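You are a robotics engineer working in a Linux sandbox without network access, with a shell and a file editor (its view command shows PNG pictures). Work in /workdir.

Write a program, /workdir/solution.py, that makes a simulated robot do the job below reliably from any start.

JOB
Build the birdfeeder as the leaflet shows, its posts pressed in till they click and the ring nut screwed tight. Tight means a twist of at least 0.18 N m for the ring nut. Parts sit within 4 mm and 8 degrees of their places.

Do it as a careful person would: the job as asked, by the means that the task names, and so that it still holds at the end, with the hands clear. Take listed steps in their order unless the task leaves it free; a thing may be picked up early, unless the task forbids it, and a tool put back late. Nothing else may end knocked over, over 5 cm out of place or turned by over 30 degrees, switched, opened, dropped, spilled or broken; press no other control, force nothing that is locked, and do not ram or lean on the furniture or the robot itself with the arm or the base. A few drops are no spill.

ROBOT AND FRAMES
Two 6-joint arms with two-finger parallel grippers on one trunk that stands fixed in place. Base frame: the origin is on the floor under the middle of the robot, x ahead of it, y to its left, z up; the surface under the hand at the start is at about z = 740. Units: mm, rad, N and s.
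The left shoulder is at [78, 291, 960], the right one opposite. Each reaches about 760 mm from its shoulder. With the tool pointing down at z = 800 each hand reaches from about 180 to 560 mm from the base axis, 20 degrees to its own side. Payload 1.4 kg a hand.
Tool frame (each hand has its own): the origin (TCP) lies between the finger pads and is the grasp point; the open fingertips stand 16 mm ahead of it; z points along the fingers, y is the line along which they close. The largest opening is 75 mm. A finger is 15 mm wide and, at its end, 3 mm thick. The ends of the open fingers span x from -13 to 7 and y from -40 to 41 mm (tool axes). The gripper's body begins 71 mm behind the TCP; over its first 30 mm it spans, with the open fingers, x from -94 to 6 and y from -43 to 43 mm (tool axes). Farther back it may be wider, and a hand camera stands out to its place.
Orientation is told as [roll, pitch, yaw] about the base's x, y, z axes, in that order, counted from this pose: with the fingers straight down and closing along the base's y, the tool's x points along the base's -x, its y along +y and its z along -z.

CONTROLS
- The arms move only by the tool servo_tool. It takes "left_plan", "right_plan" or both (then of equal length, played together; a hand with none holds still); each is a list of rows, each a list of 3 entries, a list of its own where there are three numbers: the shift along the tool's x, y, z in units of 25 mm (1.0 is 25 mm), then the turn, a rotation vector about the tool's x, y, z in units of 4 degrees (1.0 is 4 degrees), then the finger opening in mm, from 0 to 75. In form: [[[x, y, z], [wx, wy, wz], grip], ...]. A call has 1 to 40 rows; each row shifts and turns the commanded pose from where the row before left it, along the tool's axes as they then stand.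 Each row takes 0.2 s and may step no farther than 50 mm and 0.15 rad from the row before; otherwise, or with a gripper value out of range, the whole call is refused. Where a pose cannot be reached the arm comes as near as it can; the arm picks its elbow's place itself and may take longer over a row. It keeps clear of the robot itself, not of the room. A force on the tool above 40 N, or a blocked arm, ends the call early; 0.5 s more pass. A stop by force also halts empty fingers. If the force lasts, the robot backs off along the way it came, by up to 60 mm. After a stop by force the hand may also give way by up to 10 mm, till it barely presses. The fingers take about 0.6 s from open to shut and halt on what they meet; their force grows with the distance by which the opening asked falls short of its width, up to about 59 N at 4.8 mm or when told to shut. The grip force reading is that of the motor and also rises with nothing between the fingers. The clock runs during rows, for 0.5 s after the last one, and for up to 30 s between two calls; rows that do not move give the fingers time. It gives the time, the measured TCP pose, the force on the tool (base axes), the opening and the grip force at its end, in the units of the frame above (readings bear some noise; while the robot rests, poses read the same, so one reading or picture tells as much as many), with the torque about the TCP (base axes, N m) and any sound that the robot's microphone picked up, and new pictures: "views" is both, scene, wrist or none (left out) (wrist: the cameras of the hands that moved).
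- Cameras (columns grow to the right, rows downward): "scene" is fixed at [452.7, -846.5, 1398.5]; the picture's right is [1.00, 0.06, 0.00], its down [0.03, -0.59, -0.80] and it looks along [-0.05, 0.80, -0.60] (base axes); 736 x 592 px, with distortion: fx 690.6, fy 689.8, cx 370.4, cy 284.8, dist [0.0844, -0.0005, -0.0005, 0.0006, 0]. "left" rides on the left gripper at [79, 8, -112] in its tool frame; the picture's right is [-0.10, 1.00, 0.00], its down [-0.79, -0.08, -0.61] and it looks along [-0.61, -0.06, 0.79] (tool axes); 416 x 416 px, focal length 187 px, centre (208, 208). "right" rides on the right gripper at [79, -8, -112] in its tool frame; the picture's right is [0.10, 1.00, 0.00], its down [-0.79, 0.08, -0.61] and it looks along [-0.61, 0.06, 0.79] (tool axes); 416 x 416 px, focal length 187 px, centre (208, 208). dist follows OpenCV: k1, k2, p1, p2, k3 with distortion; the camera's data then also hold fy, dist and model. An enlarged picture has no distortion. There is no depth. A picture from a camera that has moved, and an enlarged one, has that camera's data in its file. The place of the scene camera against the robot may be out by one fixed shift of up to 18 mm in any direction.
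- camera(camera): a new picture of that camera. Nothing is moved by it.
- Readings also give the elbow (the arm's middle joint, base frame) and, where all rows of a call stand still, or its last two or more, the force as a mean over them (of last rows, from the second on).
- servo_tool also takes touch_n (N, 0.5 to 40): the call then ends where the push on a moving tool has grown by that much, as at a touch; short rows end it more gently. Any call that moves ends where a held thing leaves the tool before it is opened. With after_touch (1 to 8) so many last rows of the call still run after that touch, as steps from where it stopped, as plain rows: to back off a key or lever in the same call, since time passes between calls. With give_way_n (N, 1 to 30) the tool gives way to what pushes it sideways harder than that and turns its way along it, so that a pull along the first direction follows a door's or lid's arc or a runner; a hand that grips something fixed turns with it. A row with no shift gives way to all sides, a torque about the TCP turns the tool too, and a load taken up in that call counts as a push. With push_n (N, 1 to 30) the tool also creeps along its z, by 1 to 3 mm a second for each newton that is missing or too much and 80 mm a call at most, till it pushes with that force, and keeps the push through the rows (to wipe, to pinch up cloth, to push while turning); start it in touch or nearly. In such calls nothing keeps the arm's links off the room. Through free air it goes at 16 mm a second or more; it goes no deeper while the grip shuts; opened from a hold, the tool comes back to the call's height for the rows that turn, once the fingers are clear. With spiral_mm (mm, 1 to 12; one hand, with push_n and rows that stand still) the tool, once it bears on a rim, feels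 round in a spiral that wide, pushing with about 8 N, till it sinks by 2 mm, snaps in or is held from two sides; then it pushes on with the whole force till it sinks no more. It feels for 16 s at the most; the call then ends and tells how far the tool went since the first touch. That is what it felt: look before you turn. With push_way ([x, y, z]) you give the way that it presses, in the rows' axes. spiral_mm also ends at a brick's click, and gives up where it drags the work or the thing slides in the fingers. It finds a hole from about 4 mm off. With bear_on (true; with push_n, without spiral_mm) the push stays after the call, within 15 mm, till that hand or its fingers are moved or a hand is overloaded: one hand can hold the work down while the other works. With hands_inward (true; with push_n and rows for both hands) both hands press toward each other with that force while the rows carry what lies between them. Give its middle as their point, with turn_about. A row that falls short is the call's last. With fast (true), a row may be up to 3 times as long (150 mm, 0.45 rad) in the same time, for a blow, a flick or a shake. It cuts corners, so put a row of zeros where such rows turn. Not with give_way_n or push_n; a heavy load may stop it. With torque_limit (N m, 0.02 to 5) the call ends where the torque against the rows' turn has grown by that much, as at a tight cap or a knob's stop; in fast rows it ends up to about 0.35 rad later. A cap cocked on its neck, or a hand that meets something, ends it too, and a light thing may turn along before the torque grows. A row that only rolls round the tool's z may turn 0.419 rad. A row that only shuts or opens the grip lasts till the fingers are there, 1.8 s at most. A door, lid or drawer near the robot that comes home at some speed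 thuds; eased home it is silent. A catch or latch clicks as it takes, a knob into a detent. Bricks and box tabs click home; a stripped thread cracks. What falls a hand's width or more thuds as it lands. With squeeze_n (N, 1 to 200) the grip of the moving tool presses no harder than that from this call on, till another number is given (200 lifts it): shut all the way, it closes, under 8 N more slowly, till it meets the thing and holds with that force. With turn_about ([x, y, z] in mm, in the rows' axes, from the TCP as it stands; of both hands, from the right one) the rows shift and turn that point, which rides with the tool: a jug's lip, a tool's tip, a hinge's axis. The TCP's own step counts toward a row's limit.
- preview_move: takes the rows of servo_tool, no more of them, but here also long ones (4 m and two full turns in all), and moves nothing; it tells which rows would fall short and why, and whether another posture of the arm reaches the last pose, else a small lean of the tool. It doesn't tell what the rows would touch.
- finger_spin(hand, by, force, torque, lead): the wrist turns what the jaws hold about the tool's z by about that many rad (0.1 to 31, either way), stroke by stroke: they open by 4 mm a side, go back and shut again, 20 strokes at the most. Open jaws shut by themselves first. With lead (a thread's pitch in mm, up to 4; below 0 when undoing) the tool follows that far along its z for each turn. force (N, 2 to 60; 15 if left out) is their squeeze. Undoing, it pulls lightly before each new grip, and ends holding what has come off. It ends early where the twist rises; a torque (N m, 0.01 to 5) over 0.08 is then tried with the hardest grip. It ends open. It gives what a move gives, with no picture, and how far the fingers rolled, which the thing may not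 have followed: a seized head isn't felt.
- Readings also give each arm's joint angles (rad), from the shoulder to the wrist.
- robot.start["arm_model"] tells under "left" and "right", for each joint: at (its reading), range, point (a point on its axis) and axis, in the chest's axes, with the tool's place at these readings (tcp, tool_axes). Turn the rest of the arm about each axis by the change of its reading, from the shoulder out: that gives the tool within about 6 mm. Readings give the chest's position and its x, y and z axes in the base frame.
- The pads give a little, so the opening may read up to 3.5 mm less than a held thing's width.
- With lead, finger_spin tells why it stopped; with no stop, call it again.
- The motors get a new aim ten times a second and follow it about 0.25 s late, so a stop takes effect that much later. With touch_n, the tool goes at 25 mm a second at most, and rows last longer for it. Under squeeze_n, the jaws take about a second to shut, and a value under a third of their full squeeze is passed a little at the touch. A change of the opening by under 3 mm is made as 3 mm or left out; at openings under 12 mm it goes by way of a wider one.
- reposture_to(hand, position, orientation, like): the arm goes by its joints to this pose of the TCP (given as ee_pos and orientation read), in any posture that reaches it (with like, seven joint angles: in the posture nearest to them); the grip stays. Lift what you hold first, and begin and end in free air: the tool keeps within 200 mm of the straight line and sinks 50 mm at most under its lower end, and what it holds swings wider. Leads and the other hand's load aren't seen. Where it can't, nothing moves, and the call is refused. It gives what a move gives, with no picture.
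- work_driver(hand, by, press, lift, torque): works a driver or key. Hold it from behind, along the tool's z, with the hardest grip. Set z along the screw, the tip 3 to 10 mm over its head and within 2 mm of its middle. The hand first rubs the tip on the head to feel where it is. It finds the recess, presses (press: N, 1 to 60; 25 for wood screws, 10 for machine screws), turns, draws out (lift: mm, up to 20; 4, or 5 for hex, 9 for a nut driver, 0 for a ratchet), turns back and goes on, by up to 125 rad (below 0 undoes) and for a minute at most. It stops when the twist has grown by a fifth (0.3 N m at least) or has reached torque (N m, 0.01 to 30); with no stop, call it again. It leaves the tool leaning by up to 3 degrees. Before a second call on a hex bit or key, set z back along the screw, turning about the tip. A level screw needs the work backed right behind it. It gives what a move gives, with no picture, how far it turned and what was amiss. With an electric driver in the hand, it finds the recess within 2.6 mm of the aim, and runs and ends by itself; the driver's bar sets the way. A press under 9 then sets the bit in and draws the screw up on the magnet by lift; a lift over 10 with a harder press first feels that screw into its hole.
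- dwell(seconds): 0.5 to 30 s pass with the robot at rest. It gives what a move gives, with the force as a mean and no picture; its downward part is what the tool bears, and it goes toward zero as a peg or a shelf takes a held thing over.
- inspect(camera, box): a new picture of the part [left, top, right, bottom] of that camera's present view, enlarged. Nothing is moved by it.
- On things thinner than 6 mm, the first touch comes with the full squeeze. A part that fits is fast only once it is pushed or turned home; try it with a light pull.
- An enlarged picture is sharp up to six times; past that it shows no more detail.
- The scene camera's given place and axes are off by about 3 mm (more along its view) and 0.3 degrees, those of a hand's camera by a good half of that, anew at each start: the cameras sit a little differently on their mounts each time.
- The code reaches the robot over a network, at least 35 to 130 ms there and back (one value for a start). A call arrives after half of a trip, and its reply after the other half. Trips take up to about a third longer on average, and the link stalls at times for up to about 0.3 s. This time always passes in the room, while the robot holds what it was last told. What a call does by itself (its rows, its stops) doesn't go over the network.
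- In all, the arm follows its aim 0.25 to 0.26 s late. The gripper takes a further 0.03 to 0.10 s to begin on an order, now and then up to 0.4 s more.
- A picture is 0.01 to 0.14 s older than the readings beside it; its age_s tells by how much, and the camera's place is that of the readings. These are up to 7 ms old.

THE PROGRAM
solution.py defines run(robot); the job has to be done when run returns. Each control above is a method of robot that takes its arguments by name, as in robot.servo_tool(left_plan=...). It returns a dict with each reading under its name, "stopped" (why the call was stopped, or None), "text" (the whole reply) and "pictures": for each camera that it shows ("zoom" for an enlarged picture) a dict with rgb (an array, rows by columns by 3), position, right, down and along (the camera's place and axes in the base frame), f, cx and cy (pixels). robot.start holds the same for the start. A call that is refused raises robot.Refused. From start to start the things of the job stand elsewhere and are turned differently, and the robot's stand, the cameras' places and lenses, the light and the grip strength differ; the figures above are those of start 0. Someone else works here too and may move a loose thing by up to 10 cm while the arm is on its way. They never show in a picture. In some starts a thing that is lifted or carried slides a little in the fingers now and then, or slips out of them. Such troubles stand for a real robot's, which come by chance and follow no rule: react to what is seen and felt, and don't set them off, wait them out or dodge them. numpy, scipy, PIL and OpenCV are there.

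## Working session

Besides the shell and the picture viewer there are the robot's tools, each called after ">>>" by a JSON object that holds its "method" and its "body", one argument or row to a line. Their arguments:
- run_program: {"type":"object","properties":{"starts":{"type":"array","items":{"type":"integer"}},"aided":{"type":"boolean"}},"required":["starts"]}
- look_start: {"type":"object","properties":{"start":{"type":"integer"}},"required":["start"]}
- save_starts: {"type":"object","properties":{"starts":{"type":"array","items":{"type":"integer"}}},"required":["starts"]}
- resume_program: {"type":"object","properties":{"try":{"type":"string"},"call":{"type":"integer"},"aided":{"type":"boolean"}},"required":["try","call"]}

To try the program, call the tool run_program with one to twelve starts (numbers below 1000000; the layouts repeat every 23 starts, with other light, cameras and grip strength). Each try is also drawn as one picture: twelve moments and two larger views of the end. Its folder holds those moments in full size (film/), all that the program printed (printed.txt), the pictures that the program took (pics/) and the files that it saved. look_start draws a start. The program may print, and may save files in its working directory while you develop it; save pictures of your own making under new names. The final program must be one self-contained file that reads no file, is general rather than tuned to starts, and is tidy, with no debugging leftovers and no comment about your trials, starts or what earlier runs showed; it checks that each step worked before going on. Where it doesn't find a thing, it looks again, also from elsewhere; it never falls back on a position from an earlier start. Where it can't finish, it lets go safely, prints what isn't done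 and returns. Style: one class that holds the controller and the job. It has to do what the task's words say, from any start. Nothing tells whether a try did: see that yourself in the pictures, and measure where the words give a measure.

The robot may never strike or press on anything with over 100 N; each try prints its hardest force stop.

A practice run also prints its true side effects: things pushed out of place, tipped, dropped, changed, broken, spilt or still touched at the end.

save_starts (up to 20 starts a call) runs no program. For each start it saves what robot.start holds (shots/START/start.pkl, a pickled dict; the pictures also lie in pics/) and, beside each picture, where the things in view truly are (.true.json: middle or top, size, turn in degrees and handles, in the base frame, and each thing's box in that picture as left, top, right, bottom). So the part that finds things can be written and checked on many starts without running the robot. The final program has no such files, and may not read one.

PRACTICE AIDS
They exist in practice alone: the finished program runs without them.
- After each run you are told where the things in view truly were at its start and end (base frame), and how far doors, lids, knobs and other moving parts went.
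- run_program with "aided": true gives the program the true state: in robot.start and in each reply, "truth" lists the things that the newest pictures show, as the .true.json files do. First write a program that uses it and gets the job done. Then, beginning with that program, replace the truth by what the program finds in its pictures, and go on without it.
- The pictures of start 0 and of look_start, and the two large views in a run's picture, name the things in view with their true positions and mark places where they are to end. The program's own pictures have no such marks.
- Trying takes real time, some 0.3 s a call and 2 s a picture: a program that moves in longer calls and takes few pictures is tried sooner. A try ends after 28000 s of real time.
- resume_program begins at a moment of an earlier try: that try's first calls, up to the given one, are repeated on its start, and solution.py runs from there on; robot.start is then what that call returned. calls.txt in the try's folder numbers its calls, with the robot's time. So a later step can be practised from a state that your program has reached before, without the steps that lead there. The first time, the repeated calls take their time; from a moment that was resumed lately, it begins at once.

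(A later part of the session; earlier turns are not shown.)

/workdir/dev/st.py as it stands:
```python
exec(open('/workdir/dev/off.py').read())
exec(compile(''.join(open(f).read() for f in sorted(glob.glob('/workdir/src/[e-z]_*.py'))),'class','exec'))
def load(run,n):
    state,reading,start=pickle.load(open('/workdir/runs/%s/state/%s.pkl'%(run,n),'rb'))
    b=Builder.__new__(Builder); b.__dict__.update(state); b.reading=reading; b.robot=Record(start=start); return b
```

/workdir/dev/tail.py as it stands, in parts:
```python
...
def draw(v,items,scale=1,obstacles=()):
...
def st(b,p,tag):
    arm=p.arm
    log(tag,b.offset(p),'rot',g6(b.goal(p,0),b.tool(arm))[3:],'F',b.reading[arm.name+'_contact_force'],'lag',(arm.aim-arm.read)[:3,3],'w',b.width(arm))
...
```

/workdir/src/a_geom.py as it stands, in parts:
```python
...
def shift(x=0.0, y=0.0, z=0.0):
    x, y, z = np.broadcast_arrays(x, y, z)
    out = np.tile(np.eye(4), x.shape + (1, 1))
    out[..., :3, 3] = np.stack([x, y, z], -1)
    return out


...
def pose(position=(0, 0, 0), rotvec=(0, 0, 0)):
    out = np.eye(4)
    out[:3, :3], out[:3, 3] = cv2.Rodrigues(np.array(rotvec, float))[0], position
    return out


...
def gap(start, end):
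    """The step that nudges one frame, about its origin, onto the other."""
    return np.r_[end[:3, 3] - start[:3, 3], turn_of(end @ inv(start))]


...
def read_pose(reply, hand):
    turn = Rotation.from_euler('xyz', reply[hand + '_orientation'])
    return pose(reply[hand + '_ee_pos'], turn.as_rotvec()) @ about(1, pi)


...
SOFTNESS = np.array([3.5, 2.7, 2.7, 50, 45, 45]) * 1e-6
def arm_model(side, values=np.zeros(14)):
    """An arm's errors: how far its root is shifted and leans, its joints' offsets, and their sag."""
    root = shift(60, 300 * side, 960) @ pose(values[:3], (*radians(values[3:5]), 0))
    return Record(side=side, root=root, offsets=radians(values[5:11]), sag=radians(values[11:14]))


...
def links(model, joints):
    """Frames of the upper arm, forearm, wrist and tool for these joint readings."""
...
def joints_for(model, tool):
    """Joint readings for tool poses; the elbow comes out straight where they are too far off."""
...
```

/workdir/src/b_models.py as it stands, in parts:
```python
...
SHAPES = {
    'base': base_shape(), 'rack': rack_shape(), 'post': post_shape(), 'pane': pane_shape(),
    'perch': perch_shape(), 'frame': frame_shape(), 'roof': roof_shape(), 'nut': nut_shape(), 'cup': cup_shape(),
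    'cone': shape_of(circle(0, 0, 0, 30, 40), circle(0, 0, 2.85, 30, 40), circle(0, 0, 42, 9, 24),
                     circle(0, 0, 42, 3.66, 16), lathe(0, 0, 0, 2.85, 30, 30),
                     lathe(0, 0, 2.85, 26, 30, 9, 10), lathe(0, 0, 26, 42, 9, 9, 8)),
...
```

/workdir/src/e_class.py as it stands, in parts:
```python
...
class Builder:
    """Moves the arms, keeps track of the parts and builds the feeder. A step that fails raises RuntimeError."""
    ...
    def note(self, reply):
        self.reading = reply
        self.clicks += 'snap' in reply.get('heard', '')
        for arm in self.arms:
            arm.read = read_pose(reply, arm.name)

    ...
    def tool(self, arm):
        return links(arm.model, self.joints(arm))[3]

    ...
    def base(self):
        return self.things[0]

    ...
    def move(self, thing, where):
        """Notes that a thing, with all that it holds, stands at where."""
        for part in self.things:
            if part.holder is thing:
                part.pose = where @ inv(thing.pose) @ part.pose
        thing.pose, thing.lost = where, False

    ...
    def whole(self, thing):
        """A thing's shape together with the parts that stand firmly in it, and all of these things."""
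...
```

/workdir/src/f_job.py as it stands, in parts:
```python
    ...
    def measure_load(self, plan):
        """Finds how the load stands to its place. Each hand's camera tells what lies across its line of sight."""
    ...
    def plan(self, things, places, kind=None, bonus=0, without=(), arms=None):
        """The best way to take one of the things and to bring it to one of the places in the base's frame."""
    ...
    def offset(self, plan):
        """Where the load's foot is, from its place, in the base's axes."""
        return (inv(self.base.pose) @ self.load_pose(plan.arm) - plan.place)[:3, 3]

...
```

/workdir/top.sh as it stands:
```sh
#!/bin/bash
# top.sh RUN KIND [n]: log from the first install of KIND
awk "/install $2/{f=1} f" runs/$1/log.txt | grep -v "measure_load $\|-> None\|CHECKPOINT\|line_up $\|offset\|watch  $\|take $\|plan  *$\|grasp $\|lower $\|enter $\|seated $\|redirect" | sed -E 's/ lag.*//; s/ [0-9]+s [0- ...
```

```bash
cd /workdir && sed -n 1,215p src/c_vision.py
```

```text
# ---------------------------------------------------------------- pictures

PICTURE = 416
INDEPENDENT_SAMPLES = 20
CLOSE, NEAR, FAR = (2.5, 2, 1.5), (6, 4, 3, 2, 2, 1.5), (12, 8, 6, 4, 3, 2, 2, 1.5)


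def gradients(image):
    smooth = cv2.GaussianBlur(image.astype(np.float32), (0, 0), 0.8)
    return dict(dx=cv2.Scharr(smooth, -1, 1, 0) / 32, dy=cv2.Scharr(smooth, -1, 0, 1) / 32)


def view_of(picture, camera, balls):
    """A picture with its gradients, the camera's pose, and the hand's balls that may hide things."""
    return Record(rgb=picture['rgb'], f=picture['f'], centre=np.array([picture['cx'], picture['cy']]) - 0.5,
                  camera=camera, balls=balls[(balls[:, :3] - camera[:3, 3]) @ camera[:3, 2] > balls[:, 3] + 15],
                  **gradients(picture['rgb']))


def shadowless(view):
    """The view with gradients of hue alone."""
    return Record(**{**vars(view), **gradients(60 * np.diff(np.log(view.rgb + 12.0)))})


def pixels(view, points):
    local = carry(inv(view.camera), points)
    return local[..., :2] / np.maximum(local[..., 2:], 1e-3) * view.f + view.centre


def at_height(view, spots, height):
    rays = np.c_[(np.atleast_2d(spots) - view.centre) / view.f, np.ones(np.size(spots) // 2)] @ view.camera[:3, :3].T
    return view.camera[:3, 3] + rays * (height - view.camera[2, 3]) / np.minimum(rays[:, 2:], -1e-3)


def outline(shape, eye):
    """Points and directions of the shape's edges and contours, as seen from eye."""
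    points, along, radius, core = np.split(shape.edges, (3, 6, 7), axis=1)
    out = unit(np.cross(along, points - eye))
    out = radius * out + core * np.sign(out.round(3))
    bars = radius[:, 0] > 0
    x, y, z, r, slope, side = shape.flanks.T
    ratio = (r + slope * (eye[2] - z)) / np.maximum(np.hypot(eye[0] - x, eye[1] - y), 1e-6)
    angle = np.arctan2(eye[1] - y, eye[0] - x) + side * np.arccos(np.clip(ratio, -1, 1))
    rim = np.c_[x + r * cos(angle), y + r * sin(angle), z]
    up = unit(np.c_[slope * cos(angle), slope * sin(angle), np.ones(len(z))]) * (np.abs(ratio) < 1)[:, None]
    return np.vstack([points + out, (points - out)[bars], rim]), np.vstack([along, along[bars], up])


def hidden(shape, eye, points, grow=-0.15):
    """Which points the shape's solids hide from eye."""
    rays = points - eye
    rays[np.abs(rays) < 1e-9] = 1e-9
    middle, half = shape.blocks[:, None, :3], shape.blocks[:, None, 3:] + grow
    a, b = (middle - half - eye) / rays, (middle + half - eye) / rays
    enter, leave = np.minimum(a, b).max(2), np.maximum(a, b).min(2)
    out = ((enter < leave) & (enter < 1) & (leave > 0)).any(0)
    for x, y, foot, top, r, slope in shape.lathes:
        a, b = (foot - grow - eye[2]) / rays[:, 2], (top + grow - eye[2]) / rays[:, 2]
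        enter, leave = np.maximum(np.minimum(a, b), 0), np.minimum(np.maximum(a, b), 1)
        off, r, growth = eye[:2] - (x, y), r + grow + slope * (eye[2] - foot), slope * rays[:, 2]
        a, b = (rays[:, :2] ** 2).sum(1) - growth ** 2, rays[:, :2] @ off - r * growth
        t = np.array([enter, leave, np.clip(-b / np.where(np.abs(a) < 1e-9, 1e-9, a), enter, leave)])
        out |= (enter < leave) & (((a * t + 2 * b) * t).min(0) + off @ off < r * r)
    return out


def in_sight(view, points, obstacles):
    eye = view.camera[:3, 3]
    spots = pixels(view, points)
    seen = (spots > 3).all(1) & (spots < np.array(view.rgb.shape[1::-1]) - 4).all(1)
    seen &= (points - eye) @ view.camera[:3, 2] > 20
    rays, centres = unit(points - eye), view.balls[:, :3] - eye
    reach = np.minimum(rays @ centres.T, norm(points - eye, axis=1)[:, None])
    seen &= ((centres ** 2).sum(1) - reach * (2 * rays @ centres.T - reach) > (view.balls[:, 3] + 0.7) ** 2).all(1)
    for shape, where in obstacles:
        back = inv(where)
        seen[seen] = ~hidden(shape, carry(back, eye), carry(back, points[seen]), 0.3)
    return seen


def samples(view, shape, where, obstacles=()):
    """The shape's visible edge points: in its own frame, in the picture, and their normals there."""
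    eye = carry(inv(where), view.camera[:3, 3])
    points, along = outline(shape, eye)
    seen = ~hidden(shape, eye, points) & (norm(np.cross(along, unit(points - eye)), axis=1) > 0.2)
    seen[seen] = in_sight(view, carry(where, points[seen]), obstacles)
    points, along = points[seen], along[seen]
    spots = pixels(view, carry(where, points))
    along = unit(pixels(view, carry(where, points + 0.1 * along)) - spots)
    return points, spots, along[:, ::-1] * (-1, 1)


def edge_strength(view, spots, normals, taps=(0,)):
    """The colour gradient across edges, at several spots for each normal."""
    maps = [(spots + tap * normals[:, None, ::-1] * (1, -1)).astype(np.float32) for tap in taps]
    dx, dy = (sum(cv2.remap(d, m, None, cv2.INTER_LINEAR) for m in maps) for d in (view.dx, view.dy))
    nx, ny = normals.T.astype(np.float32)[:, :, None, None]
    return np.maximum(norm(dx * nx + dy * ny, axis=2) - norm(dx * ny - dy * nx, axis=2), 0) / len(taps)


def nearest_edges(view, spots, normals, reach):
    """How far along its normal each spot has an edge, and a weight for it."""
    steps = np.arange(-reach - 1, reach + 1.01, 0.5)
    g = edge_strength(view, spots[:, None] + steps[:, None] * normals[:, None], normals, (-1.5, 0, 1.5))
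    middle = g[:, 2:-2]
    peak = (middle >= g[:, 1:-3]) & (middle > g[:, 3:-1]) & (middle >= g[:, :-4]) & (middle >= g[:, 4:])
    score = peak * middle / (middle + 8) * np.exp(-(steps[2:-2] / reach) ** 2)
    k, rows = score.argmax(1) + 2, np.arange(len(spots))
    a, b, c = g[rows, k - 2], g[rows, k], g[rows, k + 2]
    offset = steps[k] + np.clip(0.5 * (a - c) / np.minimum(a - 2 * b + c, -1e-6), -0.5, 0.5)
    return offset, (score.max(1) > 0) * b * b / (b * b + 16)


def best_slide(view, spots, normals, reach):
    """The shift in the picture that lays the spots on edges best, and how well."""
    pick = np.linspace(0, len(spots) - 1, min(len(spots), 150)).astype(int)
    steps = np.linspace(-reach, reach, 2 * int(min(reach / 1.5, 20)) + 1)
    grid = np.stack(np.meshgrid(steps, steps), -1).reshape(-1, 2)
    g = edge_strength(view, spots[pick, None] + grid, normals[pick])
    score = (g / (g + 6)).mean(0) * np.exp(-0.15 * (grid ** 2).sum(1) / reach ** 2)
    return grid[score.argmax()], score.max()


def fit(views, shape, start, spread, obstacles=(), search=0, anchor=None, reaches=NEAR, where=None):
    """Fits the shape's pose to the edges in the views.

    spread is how far its anchor point is expected to lie from start: mm along and degrees about
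    the outer axes. The result's quality is the share of the edge points in view that were found,
    and its doubt is the covariance of a step about its pivot.
    """
    anchor = shape.middle if anchor is None else anchor
    prior = np.diag(np.r_[spread[:3], radians(spread[3:])] ** -2.0)
    where, first = start if where is None else where, carry(start, anchor)
    for reach in reaches:
        found = []
        for view in views:
            points, spots, normals = samples(view, shape, where, obstacles)
            if len(points) > 5:
                spots = spots + (best_slide(view, spots, normals, search)[0] if search else 0)
                offset, weight = nearest_edges(view, spots, normals, reach)
                found.append((view, points, spots + offset[:, None] * normals, normals, weight))
        if not found:
            return Record(pose=start, quality=0.0, count=0, seen=0, pivot=first, doubt=inv(prior))
        for scale in (0.6 * reach + search, 0.45 * reach, 0.3 * reach, 0.3 * reach):
            pivot = carry(where, anchor)
            information, good = prior.copy(), []
            pull = -prior @ np.r_[pivot - first, turn_of(where @ inv(start))]
            for view, points, targets, normals, weight in found:
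                world = carry(where, points)
                local = carry(inv(view.camera), world)
                flat = local[:, :2] / local[:, 2:]
                miss = ((targets - flat * view.f - view.centre) * normals).sum(1)
                slope = np.c_[normals, -(normals * flat).sum(1)] * view.f / local[:, 2:] @ view.camera[:3, :3].T
                slope = np.c_[slope, np.cross(world - pivot, slope)]
                trust = weight / (1 + (miss / scale) ** 2) ** 2
                trust *= min(1, INDEPENDENT_SAMPLES / (trust.sum() + 1e-9))
                information += slope.T @ (slope * trust[:, None])
                pull += slope.T @ (trust * miss)
                good += list((np.abs(miss) < 1.2) & (weight > 0.2))
            where = nudged(where, np.linalg.solve(information, pull), pivot)
        search = 0
    return Record(pose=where, quality=np.mean(good), count=sum(good), seen=len(good), pivot=pivot,
                  doubt=inv(information))


def worth(found):
    return found.count * found.quality


def doubt_at(found, point, frame=np.eye(4)):
    """A fit's covariance for a step about a point; frame is that in which the fit was made."""
    turn = frame[:3, :3]
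    change = np.block([[turn, np.cross(point - carry(frame, found.pivot), np.eye(3)) @ turn], [np.zeros((3, 3)), turn]])
    return change @ found.doubt @ change.T


def depth_doubt(view, point, spread):
    ray = np.r_[unit(point - view.camera[:3, 3]) * spread, 0, 0, 0]
    return np.outer(ray, ray)


def locate(views, shape, start, spread, obstacles, anchor, slide, enough=0.8, plane=(0, 1)):
    """Fits from beginnings up to slide mm off along two outer axes, till a fit is good enough."""
    scale = views[0].f / norm(views[0].camera[:3, 3] - carry(start, anchor))
    best = fit(views, shape, start, spread, obstacles, slide * scale, anchor, FAR)
    count = int(np.clip((slide * scale / 9) ** 2, 4, 36))
    for k in range(count):
        if best.quality > enough:
            break
        step = np.r_[0, 0, 0, radians(spread[3:]) * sin(k * np.array([1.7, 2.9, 4.1]))]
        step[list(plane)] = np.array([cos(2.4 * k), sin(2.4 * k)]) * slide * np.sqrt(k / count)
        found = fit(views, shape, start, spread, obstacles, np.clip(slide * scale / count ** 0.5, 6, 24), anchor, FAR,
                    nudged(start, step, carry(start, anchor)))
        best = max(best, found, key=worth)
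    return best


CALIBRATION_SPREAD = np.r_[[12] * 3, [0.7] * 2, 0.8, 1, 1, [2.5] * 3, 0.1, 0.15, 0.5, [0.4] * 3, radians([0.2] * 3)]


def level(where):
    return shift(*where[:2, 3], TABLE) @ about(2, yaw_of(where))


def calibration(side, mount, sightings, datum=None):
    """The arm model and camera mount that explain the sightings, and each sighting's miss in mm.

    A sighting holds the joint readings, the pose of a landmark on the table as the camera saw it
    there, the landmark's number, and how many mm it may be out. datum is the first landmark's pose, if known.
    """
    reads, seen, marks, spreads = (np.array(column) for column in zip(*sightings))
    marks = np.unique(marks, return_inverse=True)[1]
    as_read = links(arm_model(side), reads)[3]
    first = (as_read @ mount @ seen)[np.unique(marks, return_index=True)[1]]
```

```bash
cd /workdir && ls runs/049_start5/pics | head -12; ls runs/049_start5/pics | grep -c png; grep -c "inspect\|camera" runs/049_start5/calls.txt; head -5 runs/049_start5/calls.txt; cat runs/049_start5/pics/999_zoom.json | head -c 700; ls runs/049_start5/pics | sed 's/_.*//' | sort -n | uniq | tail -2
```

```text
000_left.json
000_left.png
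000_right.json
000_right.png
000_scene.json
000_scene.png
002_zoom.json
002_zoom.png
005_zoom.json
005_zoom.png
007_right.json
007_right.png
435
432
1 3.8 s servo_tool
2 3.9 s inspect
3 5.9 s servo_tool
4 6.0 s inspect
5 10.1 s servo_tool
{"position": [157.1, -45.5, 1115.0], "right": [0.04, 0.999, -0.0197], "down": [0.5319, -0.0046, 0.8468], "along": [0.8459, -0.0444, -0.5315], "f": 367.4, "cx": 96.3, "cy": 407.8, "age_s": 0.019}1024
1025
```

```bash
cd /workdir && cat > dev/rp.py <<'E'
"""replay a recorded run: b=at(run,state,n) gives a Builder whose robot returns the recorded replies from call n+1 on"""
exec(open('/workdir/dev/st.py').read())
def g6(a,b):
    g=gap(a,b); return np.r_[g[:3],np.degrees(g[3:])]
class Fake:
    Refused=KeyError
    def __init__(s,run,start):
        s.run=run; s.start=start; s.dir='/workdir/runs/'+run
        s.moves={m['n']:m for m in pickle.load(open(s.dir+'/moves.pkl','rb'))}
        calls=[l.split() for l in open(s.dir+'/calls.txt') if l.split()[0].isdigit()]
        pc=[int(c[0]) for c in calls if c[3] in('inspect','camera')]
        fs=sorted((f for f in glob.glob(s.dir+'/pics/*.png') if not f.split('/')[-1].startswith('000')),key=lambda f:int(f.split('/')[-1].split('_')[0]))
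        assert len(pc)>=len(fs),(len(pc),len(fs))
        s.pics=dict(zip(pc[-len(fs):],fs)); s.n=0
    def picture(s,n):
        f=s.pics[n]; d=json.load(open(f[:-3]+'json')); d['rgb']=cv2.imread(f)[...,::-1].copy(); return d
    def servo_tool(s,**k):
        s.n+=1; return {'stopped':None,'text':'',**s.moves[s.n]['r']}
    def camera(s,camera,box=None):
        s.n+=1; p=s.picture(s.n); return {'pictures':{'zoom':p,camera:p}}
    inspect=camera
def at(run,state,n=None):
    b=load(run,state); b.robot=Fake(run,b.robot.start); goto(b,state if n is None else n); return b
def goto(b,n):
    f=b.robot; f.n=n; m=f.moves[max(k for k in f.moves if k<=n)]; b.note({'stopped':None,'text':'',**m['r']})
def tiles(ims,per=4,size=400):
    ims=[cv2.resize(i,(size,size),interpolation=cv2.INTER_AREA) for i in ims]; ims+=[ims[0]*0]*(-len(ims)%per)
    cv2.imwrite('/workdir/pics/a.png',np.vstack([np.hstack(ims[k:k+per]) for k in range(0,len(ims),per)]))
def bright(v,g=0.55): return Record(**{**vars(v),'rgb':(255*(v.rgb/255.)**g).astype(np.uint8)})
E
cat > /tmp/r5.py <<'E'
exec(open('/workdir/dev/rp.py').read())
b=at('049_start5',759,754); p=b.task; arm=p.arm
w=pickle.load(open('/workdir/runs/049_start5/v/0754_fit_feeder_crown_0.pkl','rb')); p.eye=inv(w['pose'])@w['camera']
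b.move(b.base,pickle.load(open('/workdir/runs/049_start5/v/0752_fit_feeder_crown_0.pkl','rb'))['pose'])
p.gauged=False; p.usual=[0.95,0.95]; p.thing.grip=p.grip@shift(-0.8,0,2.3)
ims=[]; F=Builder.fit_load
def fl(b,plan,view,start,*a):
    r=F(b,plan,view,start,*a); t=b.tool(plan.arm); print('  load q%.2f'%r.quality,r.count,r.seen,g6(inv(p.grip),r.pose))
    ims.append(draw(bright(view),[(SHAPES['washer'],t@r.pose)],2)); return r
Builder.fit_load=fl
for n in (754,757,760):
    goto(b,n); b.measure_load(p); print(n,b.offset(p),g6(inv(p.grip),inv(p.thing.grip)))
tiles(ims[:12])
E
python3 /tmp/r5.py && echo ok
```

```text
  load q0.88 59 67 [-0.74  0.36 -1.11 -0.12  0.1   0.03]
  load q0.73 56 77 [-4.63  0.45 13.28 -0.96 -0.34  0.45]
  load q0.86 57 66 [-0.74  0.35 -1.11 -0.12  0.1   0.03]
  load q0.00 0 0 [-4.63  0.   13.28 -0.   -0.34 -0.  ]
  load q0.91 60 66 [-1.38  0.21 -0.04 -0.07 -0.3   0.01]
754 [-13.4   -8.54  25.83] [-4.45  0.17 13.24 -0.46 -0.44  0.2 ]
  load q0.00 0 0 [-4.45  0.   13.24 -0.   -0.44 -0.  ]
  load q0.59 47 79 [-15.69   1.15  14.26  -0.91  -1.34   0.36]
  load q0.00 0 0 [-4.45  0.   13.24 -0.   -0.44  0.  ]
  load q0.00 0 0 [-15.69   0.    14.26  -0.    -1.34  -0.  ]
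  load q0.00 0 0 [-12.02   0.    14.66  -0.    -1.52   0.  ]
757 [-8.16 -6.9  25.9 ] [-15.26   0.17  14.07  -0.46  -1.49   0.19]
  load q0.00 0 0 [-15.26   0.    14.07  -0.    -1.49   0.  ]
  load q0.61 23 38 [-27.52  -0.32   5.1   -0.55  -1.67   0.24]
  load q0.00 0 0 [-15.26   0.    14.07  -0.    -1.49   0.  ]
  load q0.00 0 0 [-27.52   0.     5.1   -0.    -1.67  -0.  ]
  load q0.00 0 0 [-27.7    0.     5.64  -0.    -2.12  -0.  ]
760 [-3.28 -3.98 30.34] [-27.77   0.07   5.23  -0.22  -1.92   0.09]
ok
```

View /workdir/pics/a.png

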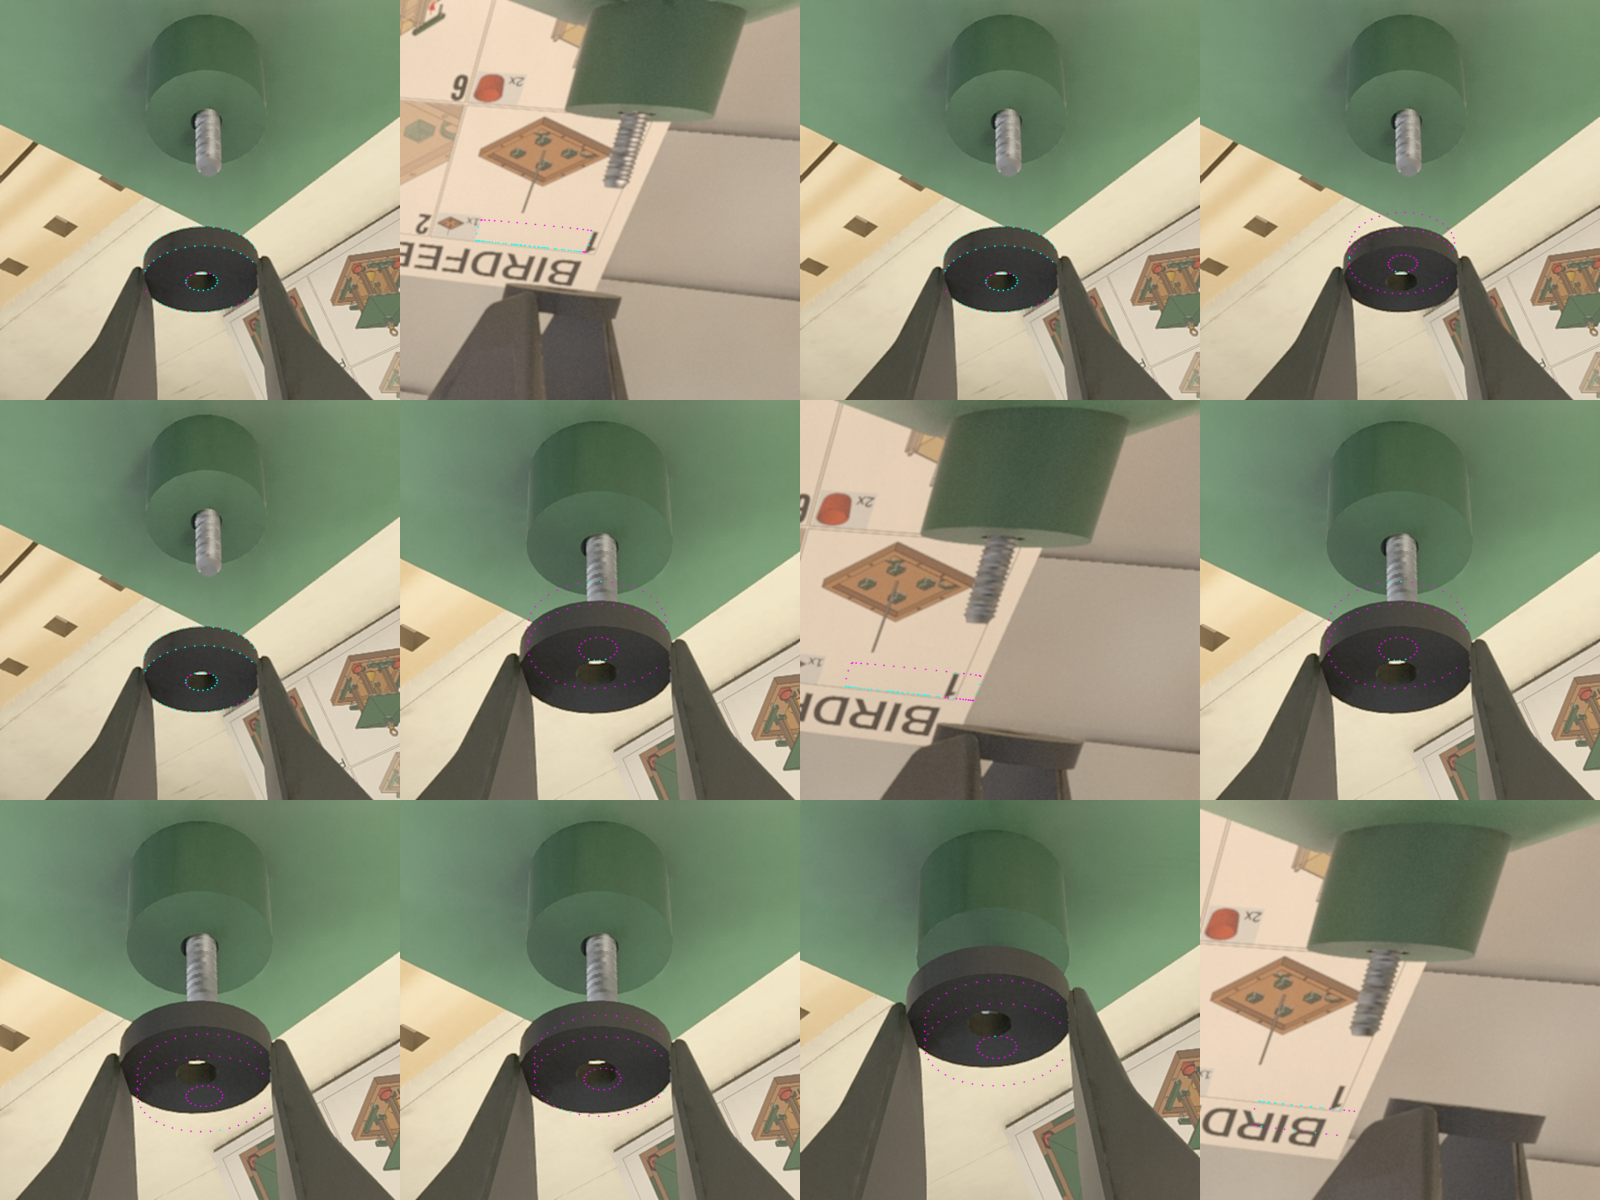

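```bash
cd /workdir && cat > /tmp/r6.py <<'E'
exec(open('/workdir/dev/rp.py').read())
for run in ('049_start6','049_start3','049_start8'):
    mv=pickle.load(open('/workdir/runs/%s/moves.pkl'%run,'rb'))
    for i,name in enumerate(('left','right')):
        out=[]; last=None
        for m,m2 in zip(mv,mv[1:]):
            if name+'_plan' not in m['k']: continue
            r=m['r']; aim=m2['aims'][i]; rd=read_pose(r,name)
            if r.get('stopped'): out.append('S')
            if norm(aim[:3,3]-(250,440*(1-2*i),1030))<25 and abs(aim[2,2])>0.9:
                g=g6(rd,aim); s='%d[%.0f %.0f %.0f|%.1f %.1f %.1f]'%(m['n'],*g)
                if last is None or out[-1]=='S' or norm(g-last)>3: out.append(s); last=g
        print(run,name,' '.join(out))
E
python3 /tmp/r6.py | cut -c1-900
```

```text
049_start6 left 1[1 0 0|0.1 -0.1 0.2] 113[-2 -1 0|-0.0 0.3 0.5] 268[-1 1 -3|-0.5 -0.1 0.4] 564[0 2 -5|-0.7 -0.7 -0.2] 642[1 3 -9|-0.9 -0.8 -0.4] S S S S S S S S S S S S S S 904[-4 -1 4|0.6 -0.8 0.2] 950[3 1 -6|-0.7 -0.8 0.2] 966[-0 -0 0|0.4 -0.2 0.8]
049_start6 right 3[1 0 0|-0.1 -0.3 0.1] 42[-2 -1 0|0.2 0.1 -0.3] S S S S 377[0 -1 1|0.1 -0.3 0.4] S 743[-4 2 1|-0.1 -0.3 -0.7] 870[0 2 -1|-0.2 -0.5 0.1] 911[-1 4 -4|0.2 -1.2 0.1]
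049_start3 left 1[2 0 -1|-0.1 -0.2 -0.1] 11[-1 -0 1|-0.1 0.2 0.4] 68[3 1 1|-0.3 -0.3 0.2] 102[-0 0 0|0.0 -0.0 0.2] 308[3 2 1|-0.1 -0.4 -0.1] 362[5 5 -4|-0.1 -0.5 -0.6] 508[8 4 -2|0.0 -0.5 -0.8] S 570[-3 -3 1|0.4 0.1 0.1] S S S S 829[-6 -1 1|0.1 0.3 0.6] S S S S 1048[-3 3 2|0.5 0.1 -0.2]
049_start3 right 3[-1 -0 -1|0.0 0.3 0.3] 29[1 -1 1|-0.2 -0.3 -0.4] 208[-2 -1 -1|0.0 0.3 -0.5] S S 400[-2 -1 1|-0.2 -0.5 0.4] 539[2 -1 1|-0.3 -0.3 -0.0] S 744[0 -0 4|-0.3 0.6 -0.4] 787[1 3 4|-0.2 0.4 0.2] 959[6 2 7|-0.4 -0.4 0.1]
049_start8 left 1[2 -1 -0|0.1 -0.5 -0.2] 12[-2 -1 1|0.0 0.3 0.6] 18[1 1 0|0.1 -0.1 0.4] 67[-3 0 0|0.1 0.1 0.5] S S 227[-2 0 -2|-0.8 0.5 0.7] 437[1 4 -2|-0.0 -0.8 0.1] S 643[-1 -1 5|0.2 0.1 -0.1] S S S S 867[-2 -2 -4|-0.6 -0.7 0.0] 896[16 -11 -45|-3.7 -5.4 0.3]
049_start8 right 3[1 1 0|-0.1 -0.2 0.1] 15[-1 -1 2|-0.3 0.0 -0.4] S 508[4 -2 7|-0.4 0.3 0.3] 568[7 -3 6|0.0 -0.0 0.5] 588[4 -1 6|-0.5 0.4 0.0] 627[6 -2 2|-0.1 0.1 0.4] S 748[1 -1 3|0.0 0.4 -0.1]
```

```bash
cd /workdir && cat > /tmp/r7.py <<'E'
exec(open('/workdir/dev/rp.py').read())
def jac(model,q):
    T=links(model,q)[3]; return np.array([gap(T,links(model,q+1e-4*e)[3])/1e-4 for e in np.eye(6)])
for run in ('049_start6','049_start3','049_start8'):
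    mv=pickle.load(open('/workdir/runs/%s/moves.pkl'%run,'rb'))
    for i,name in enumerate(('left','right')):
        P=arm_model(1-2*i); R=[]
        for m,m2 in zip(mv,mv[1:]):
            if name+'_plan' not in m['k']: continue
            r=m['r']; aim=m2['aims'][i]; rd=read_pose(r,name); q=joints_for(P,rd)
            tau=-jac(P,q)@np.r_[r[name+'_contact_force'],1000*np.array(r[name+'_torque'])]
            est=links(P,q+SOFTNESS*tau)[3]
            R.append((m['n'],bool(r.get('stopped')),joints_for(P,aim)-q,tau,g6(est,aim)))
        A=[x for x in R if x[0]<130]
        k=[np.sum([x[2][j]*x[3][j] for x in A])/np.sum([x[3][j]**2 for x in A])*1e6 for j in range(6)]
        print(run,name,'soft',np.round(k,1))
        s=''
        for c in np.array_split(np.arange(len(R)),9):
            g=np.array([R[j][4] for j in c]); s+=' %d%s[%.0f %.0f %.0f|%.1f %.1f %.1f]±%.1f'%(R[c[0]][0],'S'*sum(R[j][1] for j in c) if sum(R[j][1] for j in c)<4 else 'S+',*np.median(g,0),np.median(norm(g[:,:3]-np.median(g[:,:3],0),axis=1)))
        print(s)
E
python3 /tmp/r7.py | cut -c1-900
```

```text
049_start6 left soft [ 1.  -0.5  2.3 -2.6 12.4 12.8]
 1[0 -1 -0|-0.2 -0.0 -0.0]±6.4 102[3 -1 2|-0.1 -0.9 0.1]±4.5 197[-0 -2 4|-0.6 -0.8 -0.4]±6.8 411[-3 -2 -1|-1.0 -0.2 -0.4]±4.0 560[0 -1 -6|-0.7 -0.4 -0.6]±6.5 753[1 -4 -2|-1.2 -1.4 -0.7]±5.6 800S+[6 -8 5|-2.0 -2.0 -0.2]±18.9 856S+[-5 4 1|0.8 0.8 -0.1]±11.7 904[7 1 1|0.0 -2.2 0.2]±15.2
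049_start6 right soft [ 2.5  1.6  0.8 -2.2  8.  37.5]
 3[-1 0 -0|0.1 0.1 -0.1]±6.3 191S[0 1 -0|0.1 -0.1 0.1]±4.7 260SSS[1 0 0|0.3 -0.2 0.0]±7.8 328[1 -1 1|-0.3 -0.4 0.2]±4.4 424[4 2 2|0.6 -1.2 0.2]±9.5 502[1 0 -1|-0.2 0.0 0.3]±7.4 600S[3 1 1|-0.1 -1.0 -0.1]±4.8 675[-1 0 0|-0.3 -0.0 -0.1]±3.6 743[-6 0 -4|-0.6 0.2 -0.0]±8.0
049_start3 left soft [-0.2  0.5  1.1 -1.2  0.9 35.7]
 1[-0 -1 -0|-0.1 0.2 -0.1]±6.9 112[4 -1 -1|-0.4 -0.9 -0.1]±6.0 189[2 1 1|0.0 -0.9 -0.4]±6.7 413[5 1 1|-0.1 -1.7 -0.9]±6.5 547S[1 -0 2|0.4 -0.5 0.1]±6.0 751[2 -2 4|0.2 -1.0 0.2]±4.0 801S+[3 -3 7|-0.8 -1.1 0.1]±16.2 940SS[-0 2 -1|-0.3 0.2 0.0]±11.5 999[-2 4 -3|0.6 -0.1 0.3]±3.6
049_start3 right soft [ 2.9 -1.9  1.8 -1.6  1.1 38.3]
 3[1 -1 0|0.0 -0.2 -0.0]±5.3 169[2 -1 1|0.1 -0.3 -0.2]±4.6 271SS[0 -1 -0|-0.1 -0.3 -0.1]±4.2 352[-0 -1 1|-0.2 -0.2 0.3]±4.5 446[2 0 3|-0.1 -0.6 0.3]±4.8 519[2 1 1|0.2 -0.3 0.7]±4.9 623[6 2 2|0.0 -1.0 0.8]±8.9 690S[-1 -0 1|-0.1 0.0 0.6]±7.0 851[4 3 6|-0.2 -0.6 0.5]±7.7
049_start8 left soft [-1.3  4.2 -0.7 -2.9 -1.8  8.5]
 1[-0 -1 0|-0.1 0.0 -0.1]±6.1 120S[-1 -2 1|-0.6 0.5 -0.1]±7.0 202S[1 1 0|-0.1 -0.3 0.2]±5.8 468[3 2 -2|-0.3 -0.8 -0.6]±4.3 573S[1 3 -3|-0.0 -0.6 -0.3]±5.7 638[2 -2 1|0.1 -0.3 -0.0]±6.1 757[4 -4 4|-0.0 -0.7 -0.6]±5.7 820S+[4 -3 2|0.0 -0.7 -0.4]±12.4 917[16 6 2|0.2 -2.7 0.4]±6.4
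049_start8 right soft [  0.8   1.5  -0.2  -2.7 -19.3  31.7]
 3[-0 -1 1|-0.0 -0.1 -0.1]±6.7 170[-2 0 0|0.2 0.1 -0.4]±5.8 268[1 1 1|0.3 -0.2 -0.3]±5.9 314[-2 0 -0|0.1 0.3 -0.2]±4.6 361S[3 4 2|1.0 -0.9 -0.2]±11.7 431[2 2 2|0.1 0.1 0.5]±6.7 475[11 -1 7|-0.2 -1.1 0.6]±11.0 627[6 -0 2|0.3 -0.4 0.9]±7.5 730S[1 0 3|0.2 -0.4 0.2]±5.2
```

```bash
cd /workdir && ./top.sh 049_start6 roof 200 140 | sed -n 76,125p | grep -v "fit fit_feeder"; cat > /tmp/r8.py <<'E'
exec(open('/workdir/dev/rp.py').read())
b=at('049_start6',810,821); p=b.task; arm=p.arm
ims=[]; F=Builder.fit_load; FF=Builder.fit_feeder
def fl(b,plan,view,start,*a):
    r=F(b,plan,view,start,*a); t=b.tool(plan.arm); print('  load q%.2f'%r.quality,r.count,r.seen,g6(inv(p.grip),r.pose))
    ims.append(draw(bright(view,0.7),[(SHAPES['roof'],t@r.pose),(b.whole(b.base)[0],b.base.pose)],2,[(SHAPES['roof'],t@r.pose)])); return r
Builder.fit_load=fl
for n in (821,836):
    goto(b,n); b.measure_load(p); print(n,b.offset(p),g6(inv(p.grip),inv(p.thing.grip)))
tiles(ims[:4],2,620)
E
python3 /tmp/r8.py && echo ok
```

```text
[858] seen None [-0.2 -0.7 83.2] rot [0.4 0.0 0.6] F [6.2, -5.2, 2.2]
[859] reply {'stopped': "stopped in row 2 (left hand): the force on the tool changed by as much as was asked; the commanded pose now lies on
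[859] glide<enter [1.5 1.8 81.6] rot [0.6 0.4 0.5] F [-4.6, 4.2, -4.6]
[862] seen None [-1.0 -0.6 85.1] rot [0.3 -0.0 0.6] F [7.2, -5.1, 2.7]
[863] glide<enter [-3.4 -4. 68.4] rot [-0.3 -0.4 0.4] F [5.5, -5.1, 0.9]
[864] glide<reach [-5.1 -3.4 1.9] rot [-1.0 -0.6 0.1] F [-0.6, -1.7, 5.7]
[864] let_go base
[868] fit seated roof q0.4 55 [0.8 -3.6 -1.0 -1.6 1. 2.3]
[869] fit seated roof q0.7 122 [1.1 0. 2.9 -0.4 -0.2 1.2]
[869] -> True
[869] install washer
[869] search ['base', 'rack', 'washer'] 
[869] plan washer
[869] plan left v7.6 [332.6 144.4] 44/35/0 -> [0. 0.] -31/34/1 rel 0.0 grip [-3.1 -3.1 17.9]
[872] fit measure washer q0.9 83 [0.9 1.4 -0.3 -0.0 -0.0 -0.]
[875] fit measure washer q0.9 82 [-0.2 -0.8 -0.7 -0.0 -0.0 0.]
[878] held 23.8 [-0.3 0. -2.6 -0. 0. -0.]
[884] eye [-234.3 -112.2 30.5] -4/72/0
[886] seen None [4.0 1.6 33.9] rot [-0.4 -1.3 -5.2] F [-4.6, 2.7, -2.3]
[887] step<line_up [-2.2 -1.7 24.3] rot [-0.4 -0.3 -0.8] F [-5.3, 3.9, -3.0]
[889] seen None [0.2 -3.7 25.2] rot [-0.4 -0.2 -0.7] F [-5.3, 3.9, -3.0]
[890] step<enter [1.4 -0.0 14.6] rot [0.3 0.4 0.0] F [-2.7, 2.8, -2.8]
[892] seen None [1.5 0.7 14.5] rot [0.5 1.6 0.1] F [-2.7, 2.8, -2.8]
[893] step<enter [0.3 -0.4 15.3] rot [0. 0.2 0.1] F [5.2, -3.7, 1.8]
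[895] seen None [0.0 0.4 16.1] rot [-0.1 -0.9 0.2] F [5.2, -3.7, 1.8]
[896] glide<enter [-0.3 -0.1 8.9] rot [-0.1 -1.0 0.2] F [3.8, -2.8, 2.6]
[897] reply {'stopped': "stopped in row 3 (left hand): the force on the tool changed by as much as was asked; the commanded pose now lies on
[897] glide<reach [0.7 -1.2 7.8] rot [-0.0 -1.1 0.1] F [-5.2, 3.9, -1.9]
[898] reply {'stopped': "stopped in row 2 (left hand): the force on the tool changed by as much as was asked; the commanded pose now lies on
[898] glide<reach [0.6 -2.1 7.7] rot [-0.0 -0.9 0.1] F [-5.5, 3.5, -1.8]
[899] reply {'stopped': "stopped in row 2 (left hand): the force on the tool changed by as much as was asked; the commanded pose now lies on
[899] glide<reach [0.8 -2.3 8.3] rot [0.1 -0.6 0.0] F [-0.5, 0.2, 0.4]
[900] reply {'stopped': "stopped in row 2 (left hand): the force on the tool changed by as much as was asked; the commanded pose now lies on
[900] glide<reach [1.0 -2.0 8.0] rot [0.3 -0.2 0.0] F [-5.4, 3.3, -1.9]
[900] lower RAISED the washer does not slide home
[900] install RAISED the washer does not slide home
[902] TROUBLE the washer does not slide home []
  load q0.00 0 0 [-2.96  0.    3.84  0.   -2.96 -0.  ]
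  load q0.76 122 160 [-1.18 -0.14  3.66  0.13 -2.99 -1.11]
821 [ 1.16  0.13 83.27] [-2.82 -0.28  4.01  0.12 -3.12 -0.29]
  load q0.00 0 0 [-2.82  0.    4.01  0.   -3.12 -0.  ]
  load q0.77 124 161 [-0.75 -2.56  4.55  0.37 -3.22 -0.66]
836 [ 9.65 -6.78 79.02] [-1.08 -0.39  4.25  0.23 -3.09 -0.27]
ok
```

View /workdir/pics/a.png

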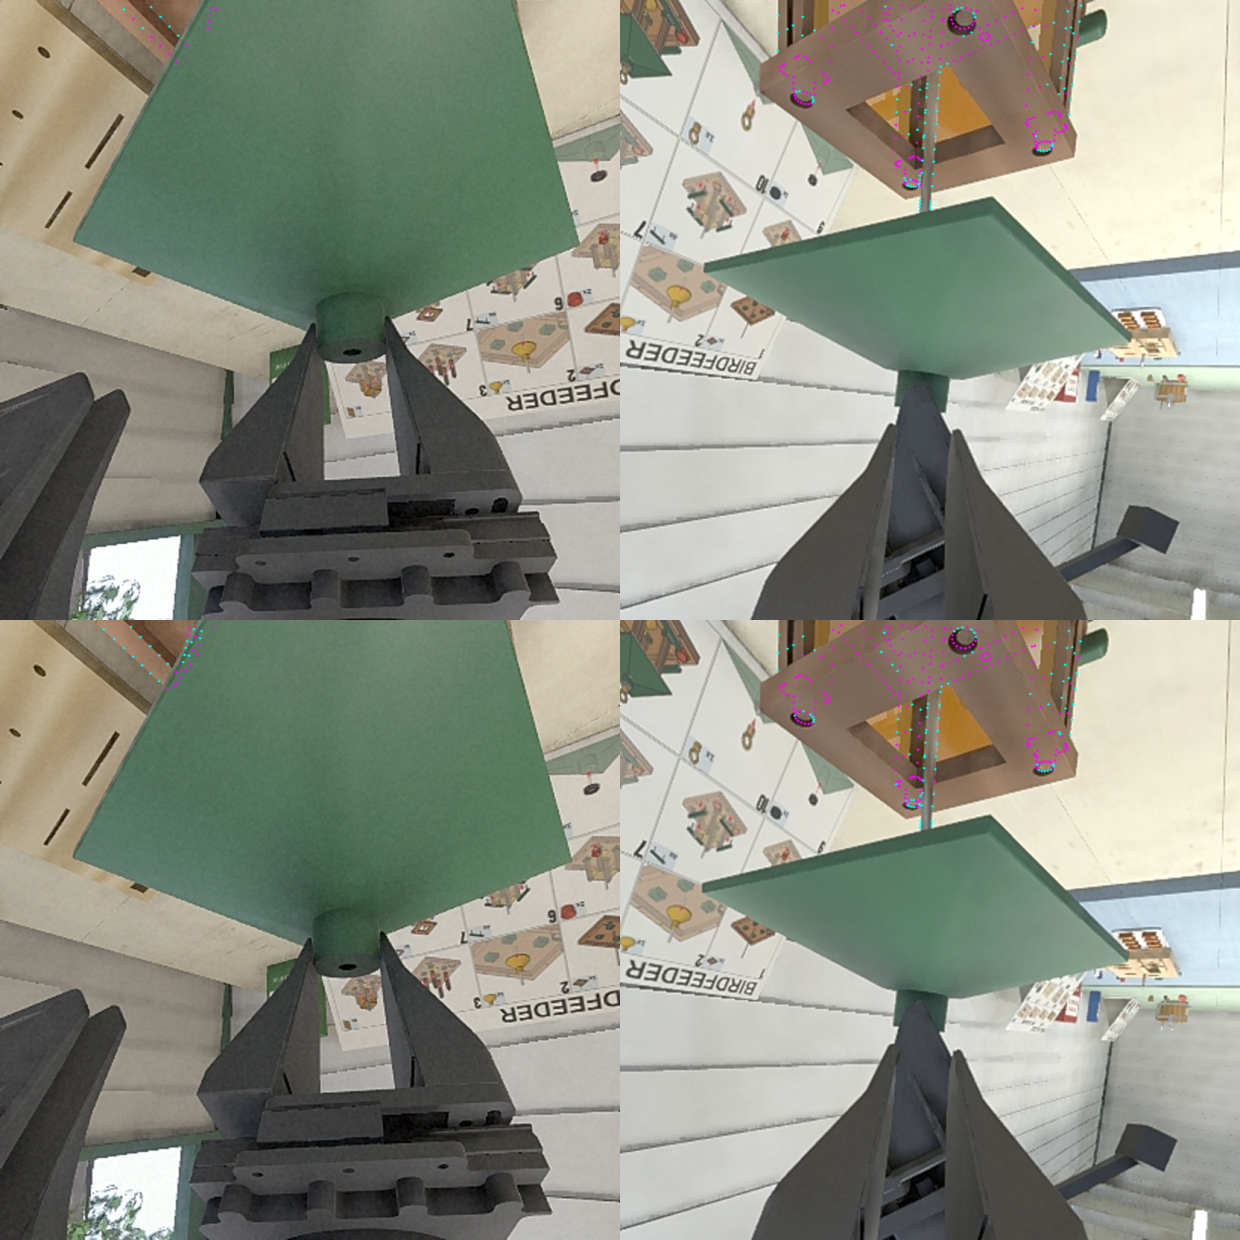

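```bash
cd /workdir && cat > /tmp/r9.py <<'E'
exec(open('/workdir/dev/rp.py').read())
for run,name,i in (('049_start6','left',0),('049_start3','left',0),('049_start1','left',0),('049_start5','right',1)):
    mv=pickle.load(open('/workdir/runs/%s/moves.pkl'%run,'rb'))
    print(run,name)
    for mode in ('exact','r2','r3','r4','f32'):
        T=mv[0]['aims'][i]; G=[]
        for m in mv:
            if name+'_plan' not in m['k']: continue
            r=m['r']
            if r.get('stopped') or any('reach' in k for k in r): break
            for s,w,g in m['k'][name+'_plan']:
                s,w=np.array(s),np.array(w)
                if mode[0]=='r': s,w=s.round(int(mode[1])),w.round(int(mode[1]))
                if mode=='f32': s,w=s.astype(np.float16).astype(float),w.astype(np.float16).astype(float)
                T=T@pose(s*25,w*radians(4))
            G.append(g6(read_pose(r,name),T))
        G=np.array(G); print('  ',mode,len(G),' '.join('[%.1f %.1f %.1f|%.1f %.1f %.1f]'%tuple(np.median(c,0)) for c in np.array_split(G,4)))
E
python3 /tmp/r9.py | cut -c1-200
```

```text
049_start6 left
   exact 164 [-0.4 -0.9 0.6|-0.1 -0.1 -0.0] [-1.0 -2.0 1.9|-0.3 -0.2 -0.2] [0.2 -1.0 -1.0|-0.8 -0.6 -0.4] [3.3 -3.6 -2.7|-1.1 -1.0 -0.7]
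   r2 164 [0.6 -2.7 -0.1|-0.3 -0.2 -0.2] [-1.5 -2.2 2.8|-0.9 -0.4 -0.1] [-2.2 -3.8 -1.2|-1.2 -0.9 -0.3] [0.8 -5.6 -1.5|-1.4 -1.5 -0.5]
   r3 164 [-0.6 -0.9 0.6|-0.1 -0.1 -0.0] [-1.3 -1.8 1.5|-0.3 -0.3 -0.1] [-0.1 -1.0 -1.4|-0.8 -0.7 -0.4] [2.7 -3.5 -2.3|-1.0 -1.0 -0.6]
   r4 164 [-0.4 -0.9 0.6|-0.1 -0.1 -0.0] [-1.0 -2.0 1.9|-0.3 -0.2 -0.2] [0.2 -1.0 -1.0|-0.8 -0.6 -0.4] [3.3 -3.6 -2.7|-1.1 -1.0 -0.7]
   f32 164 [-0.4 -0.9 0.6|-0.1 -0.1 -0.0] [-1.1 -2.0 1.9|-0.3 -0.2 -0.2] [0.3 -1.0 -1.1|-0.8 -0.6 -0.4] [3.3 -3.7 -2.6|-1.1 -1.0 -0.7]
049_start3 left
   exact 116 [0.3 -0.3 0.2|-0.1 -0.1 -0.3] [1.1 -0.1 -0.2|-0.2 -0.2 0.0] [0.1 0.2 0.1|-0.2 -0.8 -0.9] [4.0 1.1 -1.4|-0.2 -0.7 -1.0]
   r2 116 [1.7 0.5 1.1|-0.4 -0.3 -0.3] [2.4 -0.4 2.9|-0.3 -0.5 0.1] [-1.0 -0.0 1.8|-0.6 -1.2 -0.4] [2.8 -3.0 0.4|-0.3 -0.8 -0.3]
   r3 116 [0.3 -0.2 0.2|-0.1 -0.1 -0.3] [1.0 -0.0 -0.0|-0.1 -0.2 0.0] [0.1 0.3 0.3|-0.0 -0.7 -0.8] [3.9 1.2 -1.4|-0.1 -0.5 -0.9]
   r4 116 [0.3 -0.3 0.2|-0.1 -0.1 -0.3] [1.1 -0.1 -0.2|-0.2 -0.2 -0.0] [0.1 0.2 0.1|-0.2 -0.8 -0.9] [4.0 1.1 -1.4|-0.2 -0.7 -1.0]
   f32 116 [0.3 -0.3 0.2|-0.1 -0.1 -0.3] [1.2 -0.1 -0.3|-0.2 -0.2 0.0] [0.2 0.2 0.1|-0.2 -0.8 -0.9] [4.0 1.1 -1.5|-0.2 -0.7 -1.0]
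049_start1 left
   exact 190 [0.3 -1.0 0.1|-0.0 -0.2 -0.0] [-1.2 -0.2 -1.8|-0.1 -0.1 -0.2] [-0.5 -0.1 -2.9|-0.0 -0.2 0.1] [-0.1 0.2 -2.8|-0.1 -0.2 0.0]
   r2 190 [1.3 -1.4 1.5|-0.2 -0.4 0.0] [2.0 -1.3 2.8|0.0 -0.3 -0.3] [3.9 1.8 0.7|0.1 -0.4 -0.1] [4.6 2.4 1.8|0.1 -0.3 -0.0]
   r3 190 [0.3 -1.0 -0.1|-0.0 -0.2 -0.0] [-1.1 -0.4 -2.1|0.0 -0.1 -0.2] [-0.4 -0.2 -3.1|0.1 -0.2 0.0] [-0.2 0.3 -2.7|0.0 -0.3 0.0]
   r4 190 [0.3 -1.0 0.1|-0.0 -0.2 -0.0] [-1.2 -0.2 -1.8|-0.1 -0.1 -0.2] [-0.6 -0.0 -2.9|-0.0 -0.2 0.1] [-0.2 0.2 -2.8|-0.1 -0.2 0.0]
   f32 190 [0.3 -1.1 0.0|-0.0 -0.2 -0.0] [-1.2 -0.4 -1.9|-0.1 -0.1 -0.2] [-0.6 -0.1 -3.0|-0.0 -0.2 0.0] [-0.3 0.1 -2.8|-0.1 -0.2 0.0]
049_start5 right
   exact 70 [-0.3 1.1 -0.3|0.1 -0.1 -0.0] [0.2 0.9 -1.2|-0.0 0.0 0.2] [-0.2 0.7 -1.8|-0.2 -0.1 -0.0] [-0.5 0.2 -1.6|-0.1 -0.2 -0.2]
   r2 70 [-1.0 1.1 -0.1|0.0 -0.2 0.0] [-0.1 -0.8 -1.4|0.1 -0.0 0.2] [-0.8 -1.5 -2.2|-0.1 -0.2 0.1] [-0.9 -1.5 -1.1|-0.0 -0.4 -0.1]
   r3 70 [-0.3 1.1 -0.2|0.1 -0.1 -0.0] [0.2 0.7 -1.3|-0.0 0.0 0.2] [-0.1 0.4 -2.1|-0.2 -0.1 -0.0] [-0.4 -0.1 -1.5|-0.1 -0.2 -0.2]
   r4 70 [-0.3 1.1 -0.3|0.1 -0.1 -0.0] [0.2 0.9 -1.2|-0.0 0.0 0.2] [-0.2 0.6 -1.8|-0.2 -0.1 -0.0] [-0.5 0.1 -1.6|-0.1 -0.2 -0.2]
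   f32 70 [-0.3 1.1 -0.3|0.1 -0.1 -0.0] [0.2 0.8 -1.1|-0.0 0.0 0.1] [-0.0 0.5 -1.7|-0.2 -0.1 -0.0] [-0.4 -0.0 -1.5|-0.1 -0.2 -0.3]
```

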